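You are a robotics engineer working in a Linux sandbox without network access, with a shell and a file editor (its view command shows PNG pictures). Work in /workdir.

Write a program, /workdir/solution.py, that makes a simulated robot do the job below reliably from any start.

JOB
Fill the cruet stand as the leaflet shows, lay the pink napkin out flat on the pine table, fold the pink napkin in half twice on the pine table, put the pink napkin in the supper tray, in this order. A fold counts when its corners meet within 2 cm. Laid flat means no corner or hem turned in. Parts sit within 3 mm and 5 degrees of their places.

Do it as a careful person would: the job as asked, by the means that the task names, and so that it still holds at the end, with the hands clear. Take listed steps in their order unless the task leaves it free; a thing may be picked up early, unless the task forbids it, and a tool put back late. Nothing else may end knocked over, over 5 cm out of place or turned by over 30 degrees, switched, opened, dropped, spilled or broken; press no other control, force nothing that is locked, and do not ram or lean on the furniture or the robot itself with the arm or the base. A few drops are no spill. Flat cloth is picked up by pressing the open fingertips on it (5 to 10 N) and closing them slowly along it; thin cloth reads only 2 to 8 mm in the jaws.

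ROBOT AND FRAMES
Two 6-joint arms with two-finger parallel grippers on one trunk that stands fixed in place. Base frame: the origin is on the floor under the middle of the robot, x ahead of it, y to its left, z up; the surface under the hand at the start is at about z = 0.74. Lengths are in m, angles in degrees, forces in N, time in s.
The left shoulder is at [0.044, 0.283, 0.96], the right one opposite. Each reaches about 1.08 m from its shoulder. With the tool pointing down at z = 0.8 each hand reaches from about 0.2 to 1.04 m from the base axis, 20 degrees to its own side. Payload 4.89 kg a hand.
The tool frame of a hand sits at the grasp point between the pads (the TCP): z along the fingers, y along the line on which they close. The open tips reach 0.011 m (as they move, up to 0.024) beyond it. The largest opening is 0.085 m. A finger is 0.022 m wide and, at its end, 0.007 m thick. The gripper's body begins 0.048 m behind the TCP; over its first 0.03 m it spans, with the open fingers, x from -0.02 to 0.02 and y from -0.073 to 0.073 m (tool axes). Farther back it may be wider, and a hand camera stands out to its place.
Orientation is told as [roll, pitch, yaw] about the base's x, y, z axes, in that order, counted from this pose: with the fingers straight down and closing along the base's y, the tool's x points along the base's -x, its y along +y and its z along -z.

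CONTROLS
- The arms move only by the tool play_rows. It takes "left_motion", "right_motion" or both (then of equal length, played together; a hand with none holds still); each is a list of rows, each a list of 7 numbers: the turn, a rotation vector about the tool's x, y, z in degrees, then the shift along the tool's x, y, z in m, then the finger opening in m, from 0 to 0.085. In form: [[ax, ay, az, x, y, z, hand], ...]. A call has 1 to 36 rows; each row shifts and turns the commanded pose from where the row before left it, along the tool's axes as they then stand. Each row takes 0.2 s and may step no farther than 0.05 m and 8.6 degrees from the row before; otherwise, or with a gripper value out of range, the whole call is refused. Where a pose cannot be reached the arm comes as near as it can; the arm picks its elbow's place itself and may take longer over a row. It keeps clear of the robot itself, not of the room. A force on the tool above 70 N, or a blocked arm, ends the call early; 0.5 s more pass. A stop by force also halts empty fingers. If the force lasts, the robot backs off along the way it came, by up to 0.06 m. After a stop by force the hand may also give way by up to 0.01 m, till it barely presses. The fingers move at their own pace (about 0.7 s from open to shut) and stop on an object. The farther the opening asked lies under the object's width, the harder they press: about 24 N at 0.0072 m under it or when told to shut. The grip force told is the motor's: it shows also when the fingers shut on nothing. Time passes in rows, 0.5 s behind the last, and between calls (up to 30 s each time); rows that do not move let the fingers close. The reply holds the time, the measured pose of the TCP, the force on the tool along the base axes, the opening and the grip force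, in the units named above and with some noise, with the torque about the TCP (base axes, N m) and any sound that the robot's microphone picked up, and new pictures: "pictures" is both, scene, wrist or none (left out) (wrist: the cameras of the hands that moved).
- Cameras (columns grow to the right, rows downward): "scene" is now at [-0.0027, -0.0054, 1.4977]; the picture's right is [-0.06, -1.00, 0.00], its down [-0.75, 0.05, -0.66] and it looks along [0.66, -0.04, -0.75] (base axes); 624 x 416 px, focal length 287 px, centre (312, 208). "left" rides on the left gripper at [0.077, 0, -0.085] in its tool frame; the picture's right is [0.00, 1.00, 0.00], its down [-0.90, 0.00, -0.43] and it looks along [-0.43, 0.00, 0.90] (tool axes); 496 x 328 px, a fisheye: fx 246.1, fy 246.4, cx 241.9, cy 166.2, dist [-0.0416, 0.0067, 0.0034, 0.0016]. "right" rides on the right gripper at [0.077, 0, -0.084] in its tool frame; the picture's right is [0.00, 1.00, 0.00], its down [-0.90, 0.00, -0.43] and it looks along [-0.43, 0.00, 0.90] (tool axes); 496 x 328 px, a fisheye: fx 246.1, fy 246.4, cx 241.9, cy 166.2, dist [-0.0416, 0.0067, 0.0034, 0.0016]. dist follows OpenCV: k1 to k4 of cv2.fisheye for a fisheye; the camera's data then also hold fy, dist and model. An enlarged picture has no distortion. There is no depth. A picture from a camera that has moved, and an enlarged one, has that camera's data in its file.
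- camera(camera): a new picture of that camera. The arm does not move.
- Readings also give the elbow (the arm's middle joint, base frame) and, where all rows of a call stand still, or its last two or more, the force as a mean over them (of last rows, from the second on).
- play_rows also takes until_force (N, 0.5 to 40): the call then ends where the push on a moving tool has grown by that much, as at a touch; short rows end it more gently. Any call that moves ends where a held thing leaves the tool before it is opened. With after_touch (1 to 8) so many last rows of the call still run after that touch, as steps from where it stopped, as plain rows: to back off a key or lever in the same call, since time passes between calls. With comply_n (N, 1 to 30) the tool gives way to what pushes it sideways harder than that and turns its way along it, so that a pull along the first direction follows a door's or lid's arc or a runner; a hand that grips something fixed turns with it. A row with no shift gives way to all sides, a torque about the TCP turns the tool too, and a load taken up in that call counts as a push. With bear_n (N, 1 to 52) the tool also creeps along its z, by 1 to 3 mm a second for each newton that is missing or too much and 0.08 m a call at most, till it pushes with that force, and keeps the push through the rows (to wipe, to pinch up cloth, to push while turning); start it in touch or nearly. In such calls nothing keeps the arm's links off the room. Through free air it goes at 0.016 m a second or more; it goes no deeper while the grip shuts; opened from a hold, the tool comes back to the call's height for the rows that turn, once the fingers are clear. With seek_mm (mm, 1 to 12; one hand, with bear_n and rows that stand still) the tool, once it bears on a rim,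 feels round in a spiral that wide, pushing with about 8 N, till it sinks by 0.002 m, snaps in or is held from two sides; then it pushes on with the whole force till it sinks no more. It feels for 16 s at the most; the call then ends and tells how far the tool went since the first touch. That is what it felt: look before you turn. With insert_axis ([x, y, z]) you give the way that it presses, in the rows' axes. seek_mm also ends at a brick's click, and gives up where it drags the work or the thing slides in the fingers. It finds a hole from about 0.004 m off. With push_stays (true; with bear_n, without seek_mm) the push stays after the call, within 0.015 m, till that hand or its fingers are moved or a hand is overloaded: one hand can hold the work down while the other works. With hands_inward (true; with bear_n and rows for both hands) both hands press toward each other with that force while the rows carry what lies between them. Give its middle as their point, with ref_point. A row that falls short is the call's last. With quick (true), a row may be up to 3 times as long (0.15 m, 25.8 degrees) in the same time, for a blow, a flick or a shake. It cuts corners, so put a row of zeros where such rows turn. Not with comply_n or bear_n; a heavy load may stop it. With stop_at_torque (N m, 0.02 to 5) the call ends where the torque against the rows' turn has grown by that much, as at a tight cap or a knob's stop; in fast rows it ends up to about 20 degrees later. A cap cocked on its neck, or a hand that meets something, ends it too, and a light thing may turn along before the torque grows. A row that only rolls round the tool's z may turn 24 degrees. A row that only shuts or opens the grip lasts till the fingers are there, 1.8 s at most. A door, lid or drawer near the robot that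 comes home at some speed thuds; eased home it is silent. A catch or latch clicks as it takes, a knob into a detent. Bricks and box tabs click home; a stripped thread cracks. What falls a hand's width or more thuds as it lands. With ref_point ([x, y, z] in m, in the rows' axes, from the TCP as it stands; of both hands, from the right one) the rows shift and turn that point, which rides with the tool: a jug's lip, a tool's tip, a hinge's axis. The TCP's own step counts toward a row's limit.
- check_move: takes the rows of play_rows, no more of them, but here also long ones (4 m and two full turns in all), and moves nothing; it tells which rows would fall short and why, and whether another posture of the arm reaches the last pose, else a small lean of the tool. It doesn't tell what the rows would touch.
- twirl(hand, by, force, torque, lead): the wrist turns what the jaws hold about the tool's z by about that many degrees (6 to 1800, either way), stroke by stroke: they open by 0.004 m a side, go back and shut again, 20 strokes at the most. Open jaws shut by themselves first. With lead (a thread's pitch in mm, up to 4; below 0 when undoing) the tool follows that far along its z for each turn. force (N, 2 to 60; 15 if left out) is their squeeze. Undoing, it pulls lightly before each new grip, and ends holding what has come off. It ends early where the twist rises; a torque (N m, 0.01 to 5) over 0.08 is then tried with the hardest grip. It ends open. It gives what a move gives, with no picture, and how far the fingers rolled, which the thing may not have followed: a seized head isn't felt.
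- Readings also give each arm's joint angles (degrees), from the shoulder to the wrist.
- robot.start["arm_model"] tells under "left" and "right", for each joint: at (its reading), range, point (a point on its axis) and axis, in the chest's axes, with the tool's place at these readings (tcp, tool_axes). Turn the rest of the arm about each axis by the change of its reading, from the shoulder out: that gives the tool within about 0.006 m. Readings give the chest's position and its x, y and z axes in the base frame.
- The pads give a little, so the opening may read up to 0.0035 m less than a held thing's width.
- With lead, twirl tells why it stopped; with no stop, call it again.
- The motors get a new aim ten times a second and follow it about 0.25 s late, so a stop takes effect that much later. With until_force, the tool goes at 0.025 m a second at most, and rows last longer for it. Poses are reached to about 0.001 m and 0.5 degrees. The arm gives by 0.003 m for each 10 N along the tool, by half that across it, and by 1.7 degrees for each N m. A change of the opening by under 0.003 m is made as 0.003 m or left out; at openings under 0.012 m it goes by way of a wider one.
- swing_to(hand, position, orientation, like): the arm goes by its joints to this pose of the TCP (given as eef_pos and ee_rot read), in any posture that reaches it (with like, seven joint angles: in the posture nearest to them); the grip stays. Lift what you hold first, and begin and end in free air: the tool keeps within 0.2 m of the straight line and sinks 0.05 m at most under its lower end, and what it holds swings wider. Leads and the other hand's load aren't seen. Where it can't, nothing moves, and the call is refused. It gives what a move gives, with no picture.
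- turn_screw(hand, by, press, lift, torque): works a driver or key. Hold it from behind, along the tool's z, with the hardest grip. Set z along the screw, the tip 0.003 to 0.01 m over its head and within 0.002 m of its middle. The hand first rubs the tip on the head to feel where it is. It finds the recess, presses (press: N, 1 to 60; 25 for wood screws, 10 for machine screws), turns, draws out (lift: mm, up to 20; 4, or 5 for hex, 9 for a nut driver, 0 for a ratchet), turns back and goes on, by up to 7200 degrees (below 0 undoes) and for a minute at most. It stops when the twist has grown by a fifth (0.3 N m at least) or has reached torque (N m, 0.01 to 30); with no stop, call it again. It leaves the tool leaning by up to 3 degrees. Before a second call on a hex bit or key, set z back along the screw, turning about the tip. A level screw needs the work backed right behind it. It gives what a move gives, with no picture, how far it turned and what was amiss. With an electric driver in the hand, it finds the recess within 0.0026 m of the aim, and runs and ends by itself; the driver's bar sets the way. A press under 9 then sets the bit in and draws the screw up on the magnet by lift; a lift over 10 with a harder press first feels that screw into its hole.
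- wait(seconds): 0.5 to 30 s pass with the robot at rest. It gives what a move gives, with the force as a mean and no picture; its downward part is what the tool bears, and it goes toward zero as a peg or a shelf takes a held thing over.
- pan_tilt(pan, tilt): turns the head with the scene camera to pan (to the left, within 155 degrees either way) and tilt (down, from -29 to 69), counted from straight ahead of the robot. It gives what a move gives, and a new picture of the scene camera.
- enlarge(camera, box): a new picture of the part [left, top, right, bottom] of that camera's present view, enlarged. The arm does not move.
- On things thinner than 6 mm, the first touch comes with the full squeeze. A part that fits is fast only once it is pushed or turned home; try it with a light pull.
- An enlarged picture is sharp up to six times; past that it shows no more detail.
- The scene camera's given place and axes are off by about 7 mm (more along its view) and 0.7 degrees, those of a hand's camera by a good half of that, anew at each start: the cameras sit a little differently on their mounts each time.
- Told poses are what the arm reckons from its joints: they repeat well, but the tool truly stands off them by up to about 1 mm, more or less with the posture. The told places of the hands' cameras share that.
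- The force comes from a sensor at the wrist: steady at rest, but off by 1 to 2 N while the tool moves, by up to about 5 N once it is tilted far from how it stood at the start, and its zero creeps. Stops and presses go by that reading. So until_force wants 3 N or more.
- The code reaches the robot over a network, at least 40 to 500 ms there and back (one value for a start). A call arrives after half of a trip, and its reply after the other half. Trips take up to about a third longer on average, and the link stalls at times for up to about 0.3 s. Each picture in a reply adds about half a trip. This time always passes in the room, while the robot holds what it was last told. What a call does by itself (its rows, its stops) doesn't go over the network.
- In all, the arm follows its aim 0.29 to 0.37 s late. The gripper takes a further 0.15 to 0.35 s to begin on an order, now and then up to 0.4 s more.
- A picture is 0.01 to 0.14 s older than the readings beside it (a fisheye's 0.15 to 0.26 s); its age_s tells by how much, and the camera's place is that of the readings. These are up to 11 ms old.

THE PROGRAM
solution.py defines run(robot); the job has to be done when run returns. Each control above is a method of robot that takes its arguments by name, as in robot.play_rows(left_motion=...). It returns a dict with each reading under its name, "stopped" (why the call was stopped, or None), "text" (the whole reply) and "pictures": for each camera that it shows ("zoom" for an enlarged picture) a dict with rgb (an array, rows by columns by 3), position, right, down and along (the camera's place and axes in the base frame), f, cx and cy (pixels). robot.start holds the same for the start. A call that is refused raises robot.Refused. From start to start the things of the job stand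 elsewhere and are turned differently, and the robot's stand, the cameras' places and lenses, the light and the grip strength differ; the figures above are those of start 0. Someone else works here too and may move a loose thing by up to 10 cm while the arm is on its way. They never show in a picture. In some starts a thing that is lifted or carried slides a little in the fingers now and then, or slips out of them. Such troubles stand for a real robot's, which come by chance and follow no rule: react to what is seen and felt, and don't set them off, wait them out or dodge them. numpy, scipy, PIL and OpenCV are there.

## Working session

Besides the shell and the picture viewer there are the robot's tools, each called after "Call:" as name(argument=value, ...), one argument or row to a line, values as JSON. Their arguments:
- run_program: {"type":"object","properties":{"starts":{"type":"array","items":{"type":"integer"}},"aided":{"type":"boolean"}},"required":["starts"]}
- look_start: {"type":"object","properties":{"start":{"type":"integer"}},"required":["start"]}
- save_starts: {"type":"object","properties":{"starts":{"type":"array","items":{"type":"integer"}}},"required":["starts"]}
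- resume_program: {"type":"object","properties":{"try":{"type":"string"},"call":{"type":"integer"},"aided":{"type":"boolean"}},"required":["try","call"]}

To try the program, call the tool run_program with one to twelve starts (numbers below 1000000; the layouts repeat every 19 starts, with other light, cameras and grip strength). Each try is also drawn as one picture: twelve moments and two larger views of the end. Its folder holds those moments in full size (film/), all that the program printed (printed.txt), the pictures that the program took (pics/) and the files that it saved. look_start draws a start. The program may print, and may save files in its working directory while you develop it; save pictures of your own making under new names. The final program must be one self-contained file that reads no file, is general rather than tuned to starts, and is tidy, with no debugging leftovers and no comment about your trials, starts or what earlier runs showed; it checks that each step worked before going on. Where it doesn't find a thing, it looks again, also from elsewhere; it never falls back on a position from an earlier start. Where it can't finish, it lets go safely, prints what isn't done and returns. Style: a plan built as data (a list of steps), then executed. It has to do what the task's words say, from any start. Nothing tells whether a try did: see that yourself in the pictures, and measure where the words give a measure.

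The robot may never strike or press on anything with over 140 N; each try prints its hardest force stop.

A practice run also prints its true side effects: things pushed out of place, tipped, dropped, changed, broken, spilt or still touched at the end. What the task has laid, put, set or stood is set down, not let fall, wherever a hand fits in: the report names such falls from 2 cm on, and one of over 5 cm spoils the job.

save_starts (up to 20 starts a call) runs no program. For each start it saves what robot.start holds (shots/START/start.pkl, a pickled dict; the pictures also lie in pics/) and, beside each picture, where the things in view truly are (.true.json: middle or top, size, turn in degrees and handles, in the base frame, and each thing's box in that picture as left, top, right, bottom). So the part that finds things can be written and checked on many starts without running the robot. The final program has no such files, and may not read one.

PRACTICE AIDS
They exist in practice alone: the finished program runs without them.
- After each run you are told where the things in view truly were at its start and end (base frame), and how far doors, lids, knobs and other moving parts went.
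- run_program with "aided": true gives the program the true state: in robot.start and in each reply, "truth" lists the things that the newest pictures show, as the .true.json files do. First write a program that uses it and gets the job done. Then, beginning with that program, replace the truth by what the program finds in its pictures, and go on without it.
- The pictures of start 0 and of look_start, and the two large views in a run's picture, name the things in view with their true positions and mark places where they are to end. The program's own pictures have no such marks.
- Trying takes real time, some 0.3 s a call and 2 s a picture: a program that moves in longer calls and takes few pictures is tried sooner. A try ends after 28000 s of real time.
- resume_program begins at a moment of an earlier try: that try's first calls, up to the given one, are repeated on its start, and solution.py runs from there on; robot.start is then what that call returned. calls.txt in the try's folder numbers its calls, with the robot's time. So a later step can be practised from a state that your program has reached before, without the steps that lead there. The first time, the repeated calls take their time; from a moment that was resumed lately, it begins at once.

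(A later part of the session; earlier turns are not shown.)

View /tmp/m.png

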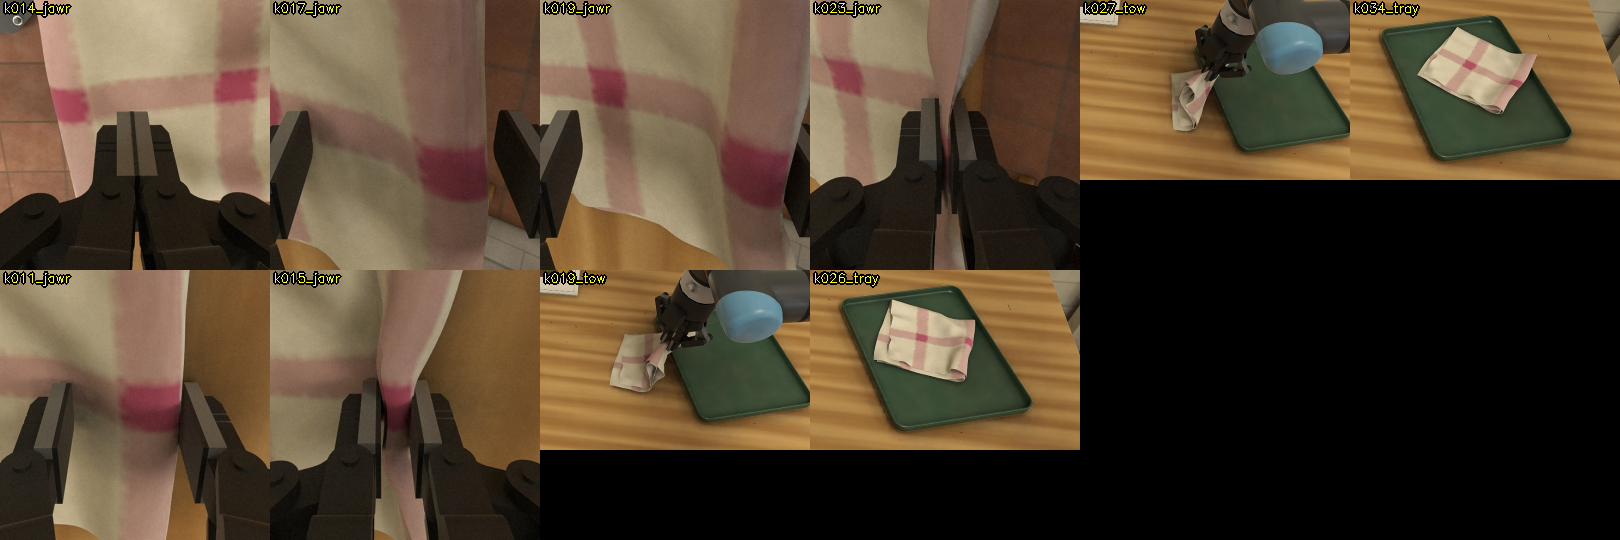

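```bash
cd /workdir; ls dev; wc -l dev/*.py; cat dev/p1_views.py dev/p3_robot.py
```

```text
dbg.py
dv.py
e1.py
e2.py
e3.py
e4.py
mk.sh
mont.py
p1_views.py
p2_calib.py
p3_robot.py
p4_find.py
p5_scene.py
p6_cruet.py
p7_cloth.py
p8_napkin.py
p9_plan.py
x1.py
x2.py
x3.py
x4.py
x5.py
x6.py
x7.py
xl2.py
xlib.py
xr.py
    56 dev/dbg.py
    21 dev/dv.py
    15 dev/e1.py
     8 dev/e2.py
    26 dev/e3.py
    22 dev/e4.py
    14 dev/mont.py
   153 dev/p1_views.py
    86 dev/p2_calib.py
   169 dev/p3_robot.py
   355 dev/p4_find.py
   201 dev/p5_scene.py
   168 dev/p6_cruet.py
    70 dev/p7_cloth.py
   223 dev/p8_napkin.py
    24 dev/p9_plan.py
     8 dev/x1.py
    11 dev/x2.py
    66 dev/x3.py
    92 dev/x4.py
    19 dev/x5.py
    22 dev/x6.py
    11 dev/x7.py
   214 dev/xl2.py
    74 dev/xlib.py
    27 dev/xr.py
  2155 total
"""Fill the cruet stand, then spread the napkin, fold it twice and put it in the tray.

The job is the list PLAN at the end of this file. Lengths are in m, angles in degrees and
forces in N, all in the robot's base frame unless a name says otherwise.
"""
import itertools
from collections import namedtuple

import cv2
import numpy as np
from scipy import ndimage
from scipy.optimize import least_squares, minimize
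from scipy.spatial.transform import Rotation

TABLE_Z = 0.74
HANDS = ("left", "right")
SIDE = {"left": 1, "right": -1}


# ---------------------------------------------------------------- geometry

def unit(vector):
    vector = np.asarray(vector, float)
    return vector / max(np.linalg.norm(vector), 1e-12)


def distance(a, b):
    return float(np.linalg.norm(np.subtract(a, b)))


def heading(vector):
    return float(np.degrees(np.arctan2(vector[1], vector[0])))


def direction(angle):
    return np.array([np.cos(np.radians(angle)), np.sin(np.radians(angle))])


def left_of(vector):
    return np.array([-vector[1], vector[0]])


def wrap(angle, period=360.0):
    return (angle + period / 2) % period - period / 2


def at_height(xy, height):
    """The point (or points) at this height over the table."""
    xy = np.asarray(xy, float)[..., :2]
    return np.concatenate([xy, np.broadcast_to(TABLE_Z + np.asarray(height), xy.shape[:-1])[..., None]], -1)


def turn_about(axis, angle):
    return Rotation.from_rotvec(unit(axis) * angle, degrees=True).as_matrix()


def tool_axes(yaw=0.0, pitch=0.0, roll=0.0):
    """The tool's axes as columns; all zero is fingers down, closing along y."""
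    return Rotation.from_euler("xyz", [roll, pitch, yaw], degrees=True).as_matrix() @ np.diag([-1.0, 1.0, -1.0])


def disc(radius):
    size = 2 * max(int(round(radius)), 0) + 1
    return cv2.getStructuringElement(cv2.MORPH_ELLIPSE, (size, size))


def morph(mask, operation, radius):
    return cv2.morphologyEx(mask.astype(np.uint8), operation, disc(radius)) > 0


def sample(image, pixels, outside=0):
    """The image's values at pixels (column, row) of any shape."""
    pixels = np.asarray(pixels, np.float32)
    flat = pixels.reshape(-1, 2)
    padded = np.concatenate([flat, np.zeros((-len(flat) % 1024, 2), np.float32)]).reshape(-1, 1024, 2)
    values = cv2.remap(image, padded, None, cv2.INTER_LINEAR, borderValue=(outside,) * 4)
    return values.reshape(-1, *image.shape[2:])[:len(flat)].reshape(*pixels.shape[:-1], *image.shape[2:])


class Grid:
    """A map of a part of the table: rows go along x, columns along y."""

    def __init__(self, low, high, cell):
        self.low, self.cell = np.asarray(low, float), cell
        self.shape = tuple(np.ceil((np.asarray(high) - self.low) / cell).astype(int))
        self.xy = self.low + np.moveaxis(np.indices(self.shape), 0, -1) * cell

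    @classmethod
    def around(cls, centre, reach, cell):
        return cls(np.subtract(centre[:2], reach), np.add(centre[:2], reach), cell)

    def pixels(self, xy):
        return ((np.asarray(xy)[..., :2] - self.low) / self.cell)[..., ::-1]

    def places(self, pixels):
        return self.low + np.asarray(pixels, float)[..., ::-1] * self.cell

    def polygon(self, corners):
        mask = np.zeros(self.shape, np.uint8)
        cv2.fillPoly(mask, [np.round(self.pixels(corners) * 16).astype(np.int32)], 1, shift=4)
        return mask > 0


class View:
    """A picture with its camera; error is the mount's (rotation vector, shift) in the camera's axes."""

    def __init__(self, picture, error=np.zeros(6)):
        self.picture = picture
        self.rgb = np.asarray(picture["rgb"], np.float32)
        told = Rotation.from_matrix(np.column_stack([picture[k] for k in ("right", "down", "along")])).as_matrix()
        self.axes = told @ Rotation.from_rotvec(error[:3]).as_matrix()
        self.position = np.asarray(picture["position"], float) + told @ error[3:]
        self.focal = np.array([picture["f"], picture.get("fy") or picture["f"]], float)
        self.centre = np.array([picture["cx"], picture["cy"]], float) - 0.5
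        self.fisheye = picture["dist"] if picture.get("model") == "fisheye" else None
        self.size = np.array(self.rgb.shape[1::-1])

    def _bend(self, angle):
        return angle * (1 + sum(k * angle ** (2 * i + 2) for i, k in enumerate(self.fisheye)))

    def project(self, points):
        local = (np.asarray(points, float) - self.position) @ self.axes
        if self.fisheye is None:
            return self.centre + self.focal * local[..., :2] / np.maximum(local[..., 2:], 1e-4)
        aside = np.maximum(np.linalg.norm(local[..., :2], axis=-1, keepdims=True), 1e-9)
        angle = np.arctan2(aside, local[..., 2:])
        return self.centre + self.focal * local[..., :2] / aside * self._bend(angle)

    def rays(self, pixels):
        flat = (np.asarray(pixels, float) - self.centre) / self.focal
        if self.fisheye is not None:
            bent = np.maximum(np.linalg.norm(flat, axis=-1, keepdims=True), 1e-9)
            angles = np.linspace(0, 1.5, 600)
            flat = flat / bent * np.tan(np.interp(bent, self._bend(angles), angles))
        return np.concatenate([flat, np.ones_like(flat[..., :1])], -1) @ self.axes.T

    def on_level(self, pixels, height=0.0):
        """Where the pixels' rays meet the level at this height over the table."""
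        rays = self.rays(pixels)
        reach = (TABLE_Z + height - self.position[2]) / np.minimum(rays[..., 2:], -1e-3)
        return (self.position + rays * reach)[..., :2]

    def shows(self, points, margin=2):
        pixels = self.project(points)
        inside = np.all((pixels >= margin) & (pixels <= self.size - 1 - margin), -1)
        if self.fisheye is not None:
            inside &= np.linalg.norm((pixels - self.centre) / self.focal, axis=-1) < 0.95
        return inside

    def from_above(self, grid, height=0.0, image=None):
        """The picture laid onto the grid, and which cells it covers."""
        points = at_height(grid.xy, height)
        return sample(self.rgb if image is None else image, self.project(points)), self.shows(points)


# ---------------------------------------------------------------- the robot

class Trouble(Exception):
    """A step did not go as meant; the caller looks again and tries anew."""


Pose = namedtuple("Pose", "position axes opening", defaults=(None, None, None))

ROW_TIME, ROWS_PER_CALL, ROW_SHIFT, ROW_TURN = 0.2, 36, 0.048, 8.3
WIDE_OPEN = 0.085
CAMERA_IN_TOOL = np.array([0.077, 0.0, -0.085])
ARM_LENGTH, WRIST_LENGTH, WRIST_AHEAD, WRIST_ASIDE = 0.817, 0.242, 0.1, 0.133


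def fingertip(opening):
    """How far the fingertips reach beyond the TCP."""
    return float(np.interp(opening, [0.0, 0.02, 0.04, 0.06, 0.085], [0.0245, 0.024, 0.022, 0.0185, 0.011]))


def reach_to_spare(hand, position, axes=None):
    """How much farther out the arm could bring this pose; below zero it is out of reach."""
    fingers = np.array([0.0, 0.0, -1.0]) if axes is None else axes[:, 2]
    wrist = np.asarray(position) - (WRIST_LENGTH - 0.1) * fingers - [0.06, 0.42 * SIDE[hand], 0.96]
    out = np.sqrt(max(wrist[:2] @ wrist[:2] - WRIST_ASIDE ** 2, 0.0))
    lean = np.arcsin(np.clip(fingers[:2] @ unit(wrist[:2]), -1, 1))
    out -= WRIST_AHEAD * np.cos(lean) + 0.1 * np.sin(lean)
    up = wrist[2] + 0.1 * np.cos(lean) - WRIST_AHEAD * np.sin(lean)
    return ARM_LENGTH - float(np.hypot(out, up))


class Rig:
    """The arms and cameras, with poses in the base frame and pictures that know their mount errors."""

    def __init__(self, robot):
        self.robot = robot
        self.reading = robot.start
        self.errors = {camera: np.zeros(6) for camera in HANDS + ("scene",)}
        self.aim = {hand: self.pose(hand) for hand in HANDS}
        self.lens = dict(robot.start["pictures"])

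    def pose(self, hand):
        roll, pitch, yaw = self.reading[f"{hand}_ee_rot"]
        return Pose(np.array(self.reading[f"{hand}_eef_pos"], float), tool_axes(yaw, pitch, roll),
                    min(self.width(hand), WIDE_OPEN))

    def width(self, hand):
        return float(self.reading[f"{hand}_gripper_width"])

    def squeeze(self, hand):
        return float(self.reading[f"{hand}_grip_force"])

    def force(self, hand):
        return np.array(self.reading.get(f"{hand}_mean force") or self.reading[f"{hand}_contact_force"], float)

    def arm_solids(self, hand):
        """The arm's links as convex sets of points."""
        model = self.robot.start["arm_model"][hand]
        turn, shift, joints = np.eye(3), np.array(self.reading["chest position"], float), []
        for point, axis, at, now in zip(model["point"], model["axis"], model["at"], self.reading[f"{hand}_joint angles"]):
            joints.append(shift + turn @ point)
            swing = turn_about(axis, now - at)
            shift, turn = joints[-1] - turn @ swing @ point, turn @ swing
        pose = self.pose(hand)
        chain = [joints[3], joints[4], joints[5], pose.position - WRIST_LENGTH * pose.axes[:, 2], pose.position - 0.15 * pose.axes[:, 2]]
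        ball = np.array([unit(way) for way in itertools.product((-1, 0, 1), repeat=3) if any(way)]) * 0.07
        return [np.vstack([a + ball, b + ball]) for a, b in zip(chain, chain[1:])]

    def move(self, paths, speed=0.24, rest=0, **options):
        """Lead each hand through its list of poses (a field left None stays), all hands in step.

        rest adds so many still rows. Returns why the move was stopped, or None.
        """
        aims = {hand: self.aim[hand] for hand in paths}
        steps = []
        for targets in zip(*paths.values()):
            ends = {hand: Pose(*(old if new is None else new for old, new in zip(aims[hand], target)))
                    for hand, target in zip(paths, targets)}
            turns = {hand: Rotation.from_matrix(aims[hand].axes.T @ ends[hand].axes).as_rotvec() for hand in paths}
            count = int(np.ceil(max(
                max(distance(aims[hand].position, ends[hand].position) / min(speed * ROW_TIME, ROW_SHIFT),
                    np.degrees(np.linalg.norm(turns[hand])) / ROW_TURN, 1) for hand in paths) - 1e-6))
            for part in np.arange(1, count + 1) / count:
                steps.append({hand: Pose(aims[hand].position + part * (ends[hand].position - aims[hand].position),
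                                         aims[hand].axes @ Rotation.from_rotvec(part * turns[hand]).as_matrix(),
                                         ends[hand].opening) for hand in paths})
            aims = ends
        steps += [aims] * rest
        for first in range(0, len(steps), ROWS_PER_CALL):
            stopped = self._play(steps[first:first + ROWS_PER_CALL], options)
            if stopped:
                return stopped
        return None

    def _play(self, steps, options):
        motions = {}
        for hand in steps[0]:
            rows = motions[f"{hand}_motion"] = []
            for step in steps:
                before, after = self.aim[hand], step[hand]
                turn = Rotation.from_matrix(before.axes.T @ after.axes).as_rotvec(degrees=True)
                shift = before.axes.T @ (after.position - before.position)
                rows.append([round(float(value), 6) for value in (*turn, *shift, after.opening)])
                self.aim[hand] = after
        self.reading = self.robot.play_rows(**motions, **options)
        stopped = self.reading["stopped"]
        for hand in steps[0]:
            short = distance(self.pose(hand).position, self.aim[hand].position) > 0.012
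            if short and not stopped and "bear_n" not in options:
                stopped = f"the {hand} hand fell short"
        for hand in steps[0]:
            if stopped or "bear_n" in options:
                self.aim[hand] = self.pose(hand)._replace(opening=self.aim[hand].opening)
        return stopped

    def go(self, paths, **options):
        """A move that has to reach its end."""
        stopped = self.move(paths, **options)
        if stopped:
            raise Trouble(stopped)

    def settle(self, hands, rest=1):
        """Take out what is left between the aimed and the measured poses of hands in free air."""
        goals = {hand: self.aim[hand] for hand in hands}
        for hand in hands:
            self.aim[hand] = self.pose(hand)._replace(opening=goals[hand].opening)
        self.go({hand: [goal] for hand, goal in goals.items()}, rest=rest)

    def grip(self, openings, **options):
        return self.move({hand: [Pose(opening=opening)] for hand, opening in openings.items()}, **options)

    def wait(self, seconds):
        self.reading = self.robot.wait(seconds=seconds)

    def turn_head(self, pan, tilt):
        self.reading = self.robot.pan_tilt(pan=pan, tilt=tilt)
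        self.lens["scene"] = self.reading["pictures"]["scene"]

    def picture(self, camera):
        self.lens[camera] = self.robot.camera(camera=camera)["pictures"][camera]
        return View(self.lens[camera], self.errors[camera])

    def camera_now(self, camera):
        """The camera as it stands now, for aiming; its picture is an old one."""
        lens = dict(self.lens[camera])
        if camera in HANDS:
            start = self.robot.start
            roll, pitch, yaw = start[f"{camera}_ee_rot"]
            pose, lens = self.pose(camera), dict(start["pictures"][camera])
            turn = pose.axes @ tool_axes(yaw, pitch, roll).T
            lens["position"] = pose.position + turn @ np.subtract(lens["position"], start[f"{camera}_eef_pos"])
            lens.update({key: turn @ np.asarray(lens[key]) for key in ("right", "down", "along")})
        return View(lens, self.errors[camera])

    def close_up(self, camera, points):
        """An enlarged picture that holds these points."""
        view = self.camera_now(camera)
        pixels = view.project(np.reshape(points, (-1, 3)))
        low = np.clip(np.floor(pixels.min(0)) - 2, 0, view.size - 24)
        high = np.clip(np.ceil(pixels.max(0)) + 2, low + 24, view.size)
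        reply = self.robot.enlarge(camera=camera, box=[int(value) for value in (*low, *high)])
        return View(reply["pictures"]["zoom"], self.errors[camera])


def box_around(centre, reach, height=0.0):
    """The corners of an upright box on the table."""
    corners = np.asarray(centre)[:2] + np.array([[1, 1], [1, -1], [-1, -1], [-1, 1]]) * reach
    return np.vstack([at_height(corners, 0.0), at_height(corners, height)])
```

```bash
cd /workdir; cat dev/p5_scene.py dev/p7_cloth.py
```

```text
# ---------------------------------------------------------------- the hand among the things

def box_corners(x, y, z):
    return np.array(list(itertools.product(x, y, z)), float)


def hand_boxes(opening):
    """Fingers, gripper, camera and wrist as boxes in the tool's frame: ranges of x, y and z."""
    tip, gap = fingertip(opening), opening / 2
    fingers = [((-half, half), (side * gap, side * (gap + thick)), reach) for side in (-1, 1)
               for half, thick, reach in ((0.011, 0.0075, (tip - 0.038, tip)), (0.014, 0.03, (-0.045, tip - 0.036)))]
    span = 0.056 + 0.2 * opening
    return fingers + [((-0.02, 0.02), (-span, span), (-0.078, -0.045)), ((-0.04, 0.04), (-0.063, 0.063), (-0.15, -0.078)),
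                      ((0.04, 0.1), (-0.022, 0.022), (-0.12, -0.068)), ((-0.05, 0.05), (-0.05, 0.05), (-0.3, -0.15))]


def hand_solids(pose, oversize):
    boxes = [box_corners(*box) for box in hand_boxes(pose.opening)]
    return [pose.position + (box + oversize * np.sign(box - box.mean(0))) @ pose.axes.T for box in boxes]


def finger_solids(pose):
    """What of the hand its own camera sees."""
    return hand_solids(pose, 0.0015)[:5]


def hand_points(pose):
    """Points on the hand's underside."""
    points = [box_corners(np.linspace(*x, int(abs(x[1] - x[0]) / 0.012) + 2), np.linspace(*y, int(abs(y[1] - y[0]) / 0.012) + 2), z[1:])
              for x, y, z in hand_boxes(pose.opening)]
    return pose.position + np.vstack(points) @ pose.axes.T


def room_left(points, posts):
    """The least gap between the points and upright posts, each (x, y, radius, top over the table)."""
    posts = posts[np.all((posts[:, :2] > points[:, :2].min(0) - 0.1) & (posts[:, :2] < points[:, :2].max(0) + 0.1), 1)]
    aside = np.linalg.norm(points[:, None, :2] - posts[:, :2], axis=-1) - posts[:, 2]
    return float(np.min(np.maximum(aside, points[:, 2:] - TABLE_Z - posts[:, 3]), initial=0.06))


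def posts_at(places, radius, top):
    places = np.reshape(places, (-1, 2))
    return np.column_stack([places, np.full(len(places), radius), np.full(len(places), top)])


def yaw_of(axes):
    return heading(left_of(-axes[:2, 1]))


class Scene:
    """What is known of the table and the things on it."""

    def __init__(self, rig):
        self.rig = rig
        self.table = self.grid = self.wood = self.sight = None
        self.leaflet = self.tray = self.stand = None
        self.loose = {}
        self.seated = []
        self.cloth = np.empty((0, 2))

    def foot_in(self, stand, name):
        return at_height(hole_of(stand, name), PARTS[name].seat)

    def contents(self, stand):
        """What stands up from the stand, as solids."""
        handle = [at_height(stand.to_base(box_corners(u, (HANDLE_ROW - 0.004, HANDLE_ROW + 0.004), [0])[:, :2].repeat(2, 0)), np.tile(h, 4))
                  for u, h in (((-0.035, -0.027), (STAND_TOP, HANDLE_TOP)), ((0.027, 0.035), (STAND_TOP, HANDLE_TOP)),
                               ((-0.033, 0.033), (HANDLE_TOP - 0.012, HANDLE_TOP + 0.002)))]
        return handle + [solid for name in self.seated for solid in part_solids(PARTS[name].shape, self.foot_in(stand, name))]

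    def posts(self, without=(), cloth=True):
        """All that stands on the table, as posts."""
        posts = [posts_at(self.cloth if cloth else [], 0.008, 0.04)]
        feet = {name: at_height(xy, 0.0) for name, xy in self.loose.items()}
        if self.stand:
            feet.update({name: self.foot_in(self.stand, name) for name in self.seated})
            block = box_corners(np.linspace(-0.115, 0.115, 17), (-0.026, 0.0, 0.026), [0])[:, :2]
            handle = np.linspace([-HANDLE_HALF, HANDLE_ROW], [HANDLE_HALF, HANDLE_ROW], 11)
            posts += [posts_at(self.stand.to_base(block), 0.011, STAND_TOP), posts_at(self.stand.to_base(handle), 0.0035, HANDLE_TOP)]
        for name, foot in feet.items():
            if name not in without:
                posts += [posts_at(foot[:2], radius, foot[2] - TABLE_Z + height) for radius, height in PARTS[name].shape.profile[1:]]
        if self.tray:
            corners = self.tray.corners(TRAY_HALF - 0.005)
            posts += [posts_at(np.linspace(a, b, 24), 0.007, TRAY_RIM) for a, b in zip(corners, np.roll(corners, 1, 0))]
        if self.leaflet:
            for top in np.linspace(0.03, LEAFLET_TOP, 7):
                row = np.linspace([-LEAFLET_HALF, LEAFLET_LEAN * top], [LEAFLET_HALF, LEAFLET_LEAN * top], 22)
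                posts.append(posts_at(self.leaflet.to_base(row), 0.012, top))
            posts.append(posts_at(self.leaflet.to_base(box_corners((-0.17, 0.0, 0.17), (0.14, 0.18), [0])[:, :2]), 0.05, LEAFLET_TOP))
        return np.vstack(posts)

    def is_open_table(self, xy, margin=0.0):
        """Which places lie on the table's top and not behind the leaflet, as the scene camera sees it."""
        inside = np.all(np.abs(self.table.to_local(xy)) < TABLE_HALF - margin, -1)
        if self.leaflet:
            camera = self.leaflet.to_local(self.rig.camera_now("scene").position)
            local = self.leaflet.to_local(xy)
            crossing = camera[0] + (local[..., 0] - camera[0]) * -camera[1] / np.maximum(local[..., 1] - camera[1], 1e-3)
            inside &= ~((local[..., 1] > -0.005 - margin) & (np.abs(crossing) < LEAFLET_HALF + 0.02 + margin))
        return inside

    def travel(self, goals, load=0.0):
        """Bring hands to poses over the table, round the leaflet; load is how far what they hold hangs under the TCP."""
        posts = self.posts()
        paths = {}
        for hand, goal in goals.items():
            start = self.rig.aim[hand]
            goal = Pose(*(old if new is None else new for old, new in zip(start, goal)))
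            halfway = turn_about([0, 0, 1], (yaw_of(goal.axes) - yaw_of(start.axes)) / 2) @ start.axes
            top = max(start.position[2], goal.position[2])

            def route(back):
                ends = [np.append(pose.position[:2], top) for pose in (start, goal)]
                ends = [end if reach_to_spare(hand, end, pose.axes) > 0.003 else pose.position for end, pose in zip(ends, (start, goal))]
                middle = np.append((ends[0] + ends[1])[:2] / 2 - [back, 0.0], top)
                return [Pose(ends[0], start.axes, start.opening), Pose(middle, halfway, goal.opening),
                        Pose(ends[1], goal.axes, goal.opening), goal]

            def room(path):
                between = [a._replace(position=a.position + part * (b.position - a.position), axes=(a, b)[part > 0.5].axes)
                           for a, b in zip(path[:2], path[1:3]) for part in (0.2, 0.4, 0.6, 0.8, 1.0)][:-1]
                return min(room_left(np.vstack([hand_points(pose), pose.position - [0, 0, load]]), posts) for pose in between)

            paths[hand] = max((route(back) for back in (0.0, 0.08, 0.16, 0.3)), key=lambda path: min(room(path), 0.015))
        self.rig.go(paths)

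    def park(self, hands=HANDS):
        """Take the hands out of the scene camera's view of the table."""
        places = {hand: np.array([0.4, 0.54 * SIDE[hand], 1.1]) for hand in hands}
        away = [hand for hand in hands if distance(self.rig.pose(hand).position, places[hand]) > 0.02]
        if away:
            self.rig.go({hand: [Pose(np.append(self.rig.aim[hand].position[:2], max(self.rig.aim[hand].position[2], TABLE_Z + 0.16)))] for hand in away})
            self.travel({hand: Pose(places[hand], tool_axes()) for hand in away})

    def find_table(self):
        self.park()
        for pan, tilt in ((None, None), (0, 46), (0, 35), (20, 46), (-20, 46)):
            if pan is not None:
                self.rig.turn_head(pan, tilt)
            view = self.rig.picture("scene")
            self.table = find_table(view)
            if self.table and view.shows(at_height(self.table.corners(TABLE_HALF), 0.0), 8).all():
                break
        if not self.table:
            raise Trouble("the pine table is not in sight")
        corners = self.table.corners(TABLE_HALF)
        self.grid = Grid(corners.min(0), corners.max(0), 0.004)

    def calibrate(self):
        """Learn how the cameras sit on their mounts, from pictures of the table's grain out of many poses."""
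        rig, pictures = self.rig, {hand: [] for hand in HANDS}
        for yaw, height, ahead in ((0, 0.28, -0.14), (70, 0.21, -0.11), (0, 0.16, -0.09), (-70, 0.21, -0.17)):
            self.travel({hand: Pose(at_height(self.table.to_base([ahead, 0.05 + 0.27 * SIDE[hand]]), height),
                                    tool_axes(yaw, 10), WIDE_OPEN) for hand in HANDS})
            rig.wait(0.5)
            for hand in HANDS:
                pictures[hand].append((hand, rig.picture(hand).picture))
        self.park()
        overhead = [("scene", view.picture) for view in self.scene_views()]
        corners = self.table.corners(TABLE_HALF - 0.01)
        grid = Grid(corners.min(0), corners.max(0), 0.002)
        for hand in HANDS:
            rig.errors, _ = align_on_grain(pictures[hand], rig.errors, [hand], grid)
        rig.errors, agreement = align_on_grain(pictures["left"] + pictures["right"] + overhead, rig.errors, [*HANDS, "scene"], grid)
        if agreement < 0.8:
            raise Trouble("the cameras' pictures of the table do not agree")

    def scene_views(self):
        return [self.rig.close_up("scene", box_around(self.table.to_base([0.0, across]), (TABLE_HALF[0], 0.24), 0.05))
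                for across in (0.42, 0.0, -0.42)]

    def look_over(self):
        """Find all things anew with the scene camera."""
        self.park()
        views = self.scene_views()
        self.wood = wood_colour(log_colours(views[1].from_above(self.grid)[0]))
        self.take_in(Sight(views))

    def take_in(self, sight):
        self.sight = sight
        self.leaflet = find_leaflet(sight, self.grid) or self.leaflet
        allowed = self.is_open_table(self.grid.xy)
        self.tray = find_tray(sight, self.grid)
        self.stand = find_stand(sight, self.grid, allowed, self.contents)
        places = Grid(self.grid.low, self.grid.xy[-1, -1], 0.002).xy.reshape(-1, 2)
        places = places[self.is_open_table(places)]
        found = {name: find_part(sight, name, places) for name in PARTS if name not in self.seated}
        self.loose = {name: xy for name, xy in found.items() if xy is not None}
        cloth = cloth_mask(sight, self.grid, 0.015, allowed)
        self.cloth = np.empty((0, 2)) if cloth is None else self.grid.xy[::3, ::3][cloth[::3, ::3]]
        for xy in self.loose.values():
            self.cloth = self.cloth[np.linalg.norm(self.cloth - xy, axis=1) > 0.03]


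def survey(scene):
    scene.find_table()
    scene.calibrate()
    scene.look_over()


# ---------------------------------------------------------------- seeing the napkin

NAPKIN = 0.3
STRIPES, STRIPE_HALF = (0.062, 0.15, 0.238), 0.009
CLOTH_CELL = 0.001

# inward: the unit vector that halves the corner; merit: near 1 for a true corner that lies open.
Corner = namedtuple("Corner", "tip inward merit")


def meeting_point(first, second):
    """Where the straight lines through two sets of points cross."""
    normals = [np.linalg.svd(points - points.mean(0))[2][1] for points in (first, second)]
    if abs(np.linalg.det(normals)) < 0.3:
        return (first[0] + second[0]) / 2
    return np.linalg.solve(normals, [normal @ points.mean(0) for normal, points in zip(normals, (first, second))])


class Cloth:
    """The napkin from above: its patch on a fine map, its outline in steps of 1 mm, and its corners."""

    def __init__(self, grid, mask, pink):
        self.grid, self.mask, self.pink = grid, mask, pink
        self.area = float(mask.sum()) * grid.cell ** 2
        self.centre = grid.xy[mask].mean(0)
        contour = max(cv2.findContours(mask.astype(np.uint8), cv2.RETR_EXTERNAL, cv2.CHAIN_APPROX_NONE)[0], key=len)
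        points = ndimage.gaussian_filter1d(grid.places(contour[:, 0]), 1.5, axis=0, mode="wrap")
        if cv2.contourArea(points.astype(np.float32), oriented=True) < 0:
            points = points[::-1]
        points = np.vstack([points, points[:1]])
        length = np.append(0, np.cumsum(np.linalg.norm(np.diff(points, axis=0), axis=1)))
        self.outline = np.column_stack([np.interp(np.arange(0, length[-1], 0.001), length, column) for column in points.T])
        self.corners = self._find_corners()

    def _stretch(self, start, first, last):
        """The outline from so many to so many mm beyond a point of it; counter-clockwise if they are positive."""
        return self.outline[(start + np.arange(first, last, np.sign(last - first))) % len(self.outline)]

    def _angles(self, span):
        ahead, behind = (np.roll(self.outline, shift, 0) - self.outline for shift in (-span, span))
        return np.degrees(np.arctan2(behind[:, 1], behind[:, 0]) - np.arctan2(ahead[:, 1], ahead[:, 0])) % 360

    def _stripe_match(self, index, way):
        """How well the outline on one side of a point shows a hem's first stripe."""
        hem = self._stretch(index, 0, 110 * way)
        along = way * (self._stretch(index, 3 * way, 113 * way) - self._stretch(index, -3 * way, 107 * way))
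        inside = hem + 0.005 * along[:, ::-1] * [-1, 1] / np.linalg.norm(along, axis=1, keepdims=True)
        pink = sample(self.pink, self.grid.pixels(inside))
        return float(max(pink[start:start + 12].mean() for start in range(46, 68)) - 2 * pink[6:40].mean() - 0.5 * pink[90:].mean())

    def _find_corners(self):
        near, far = self._angles(12), self._angles(40)
        blunt = (2 * near + far) / 3
        corners = []
        for index in np.flatnonzero((blunt == ndimage.minimum_filter1d(blunt, 41, mode="wrap")) & (blunt < 135)):
            sides = [self._stretch(index, 4 * way, 22 * way) for way in (1, -1)]
            tip = meeting_point(*sides)
            tip = tip if distance(tip, self.outline[index]) < 0.004 else self.outline[index]
            inward = unit(sum(unit(side[-1] - tip) for side in sides))
            square = np.exp(-((near[index] - 93) / 35) ** 2 - ((far[index] - 86) / 35) ** 2)
            stripes = np.mean([max(self._stripe_match(index, way), 0.0) for way in (1, -1)])
            corners.append(Corner(tip, inward, float(0.4 * square + 0.3 * stripes + 0.3 * square * stripes)))
        return sorted(corners, key=lambda corner: -corner.merit)


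def see_cloth(sight, grid, allowed=True):
    mask = cloth_mask(sight, grid, 0.002, allowed)
    return None if mask is None else Cloth(grid, mask, sight.map(grid, ["pink"], 0.002))
```

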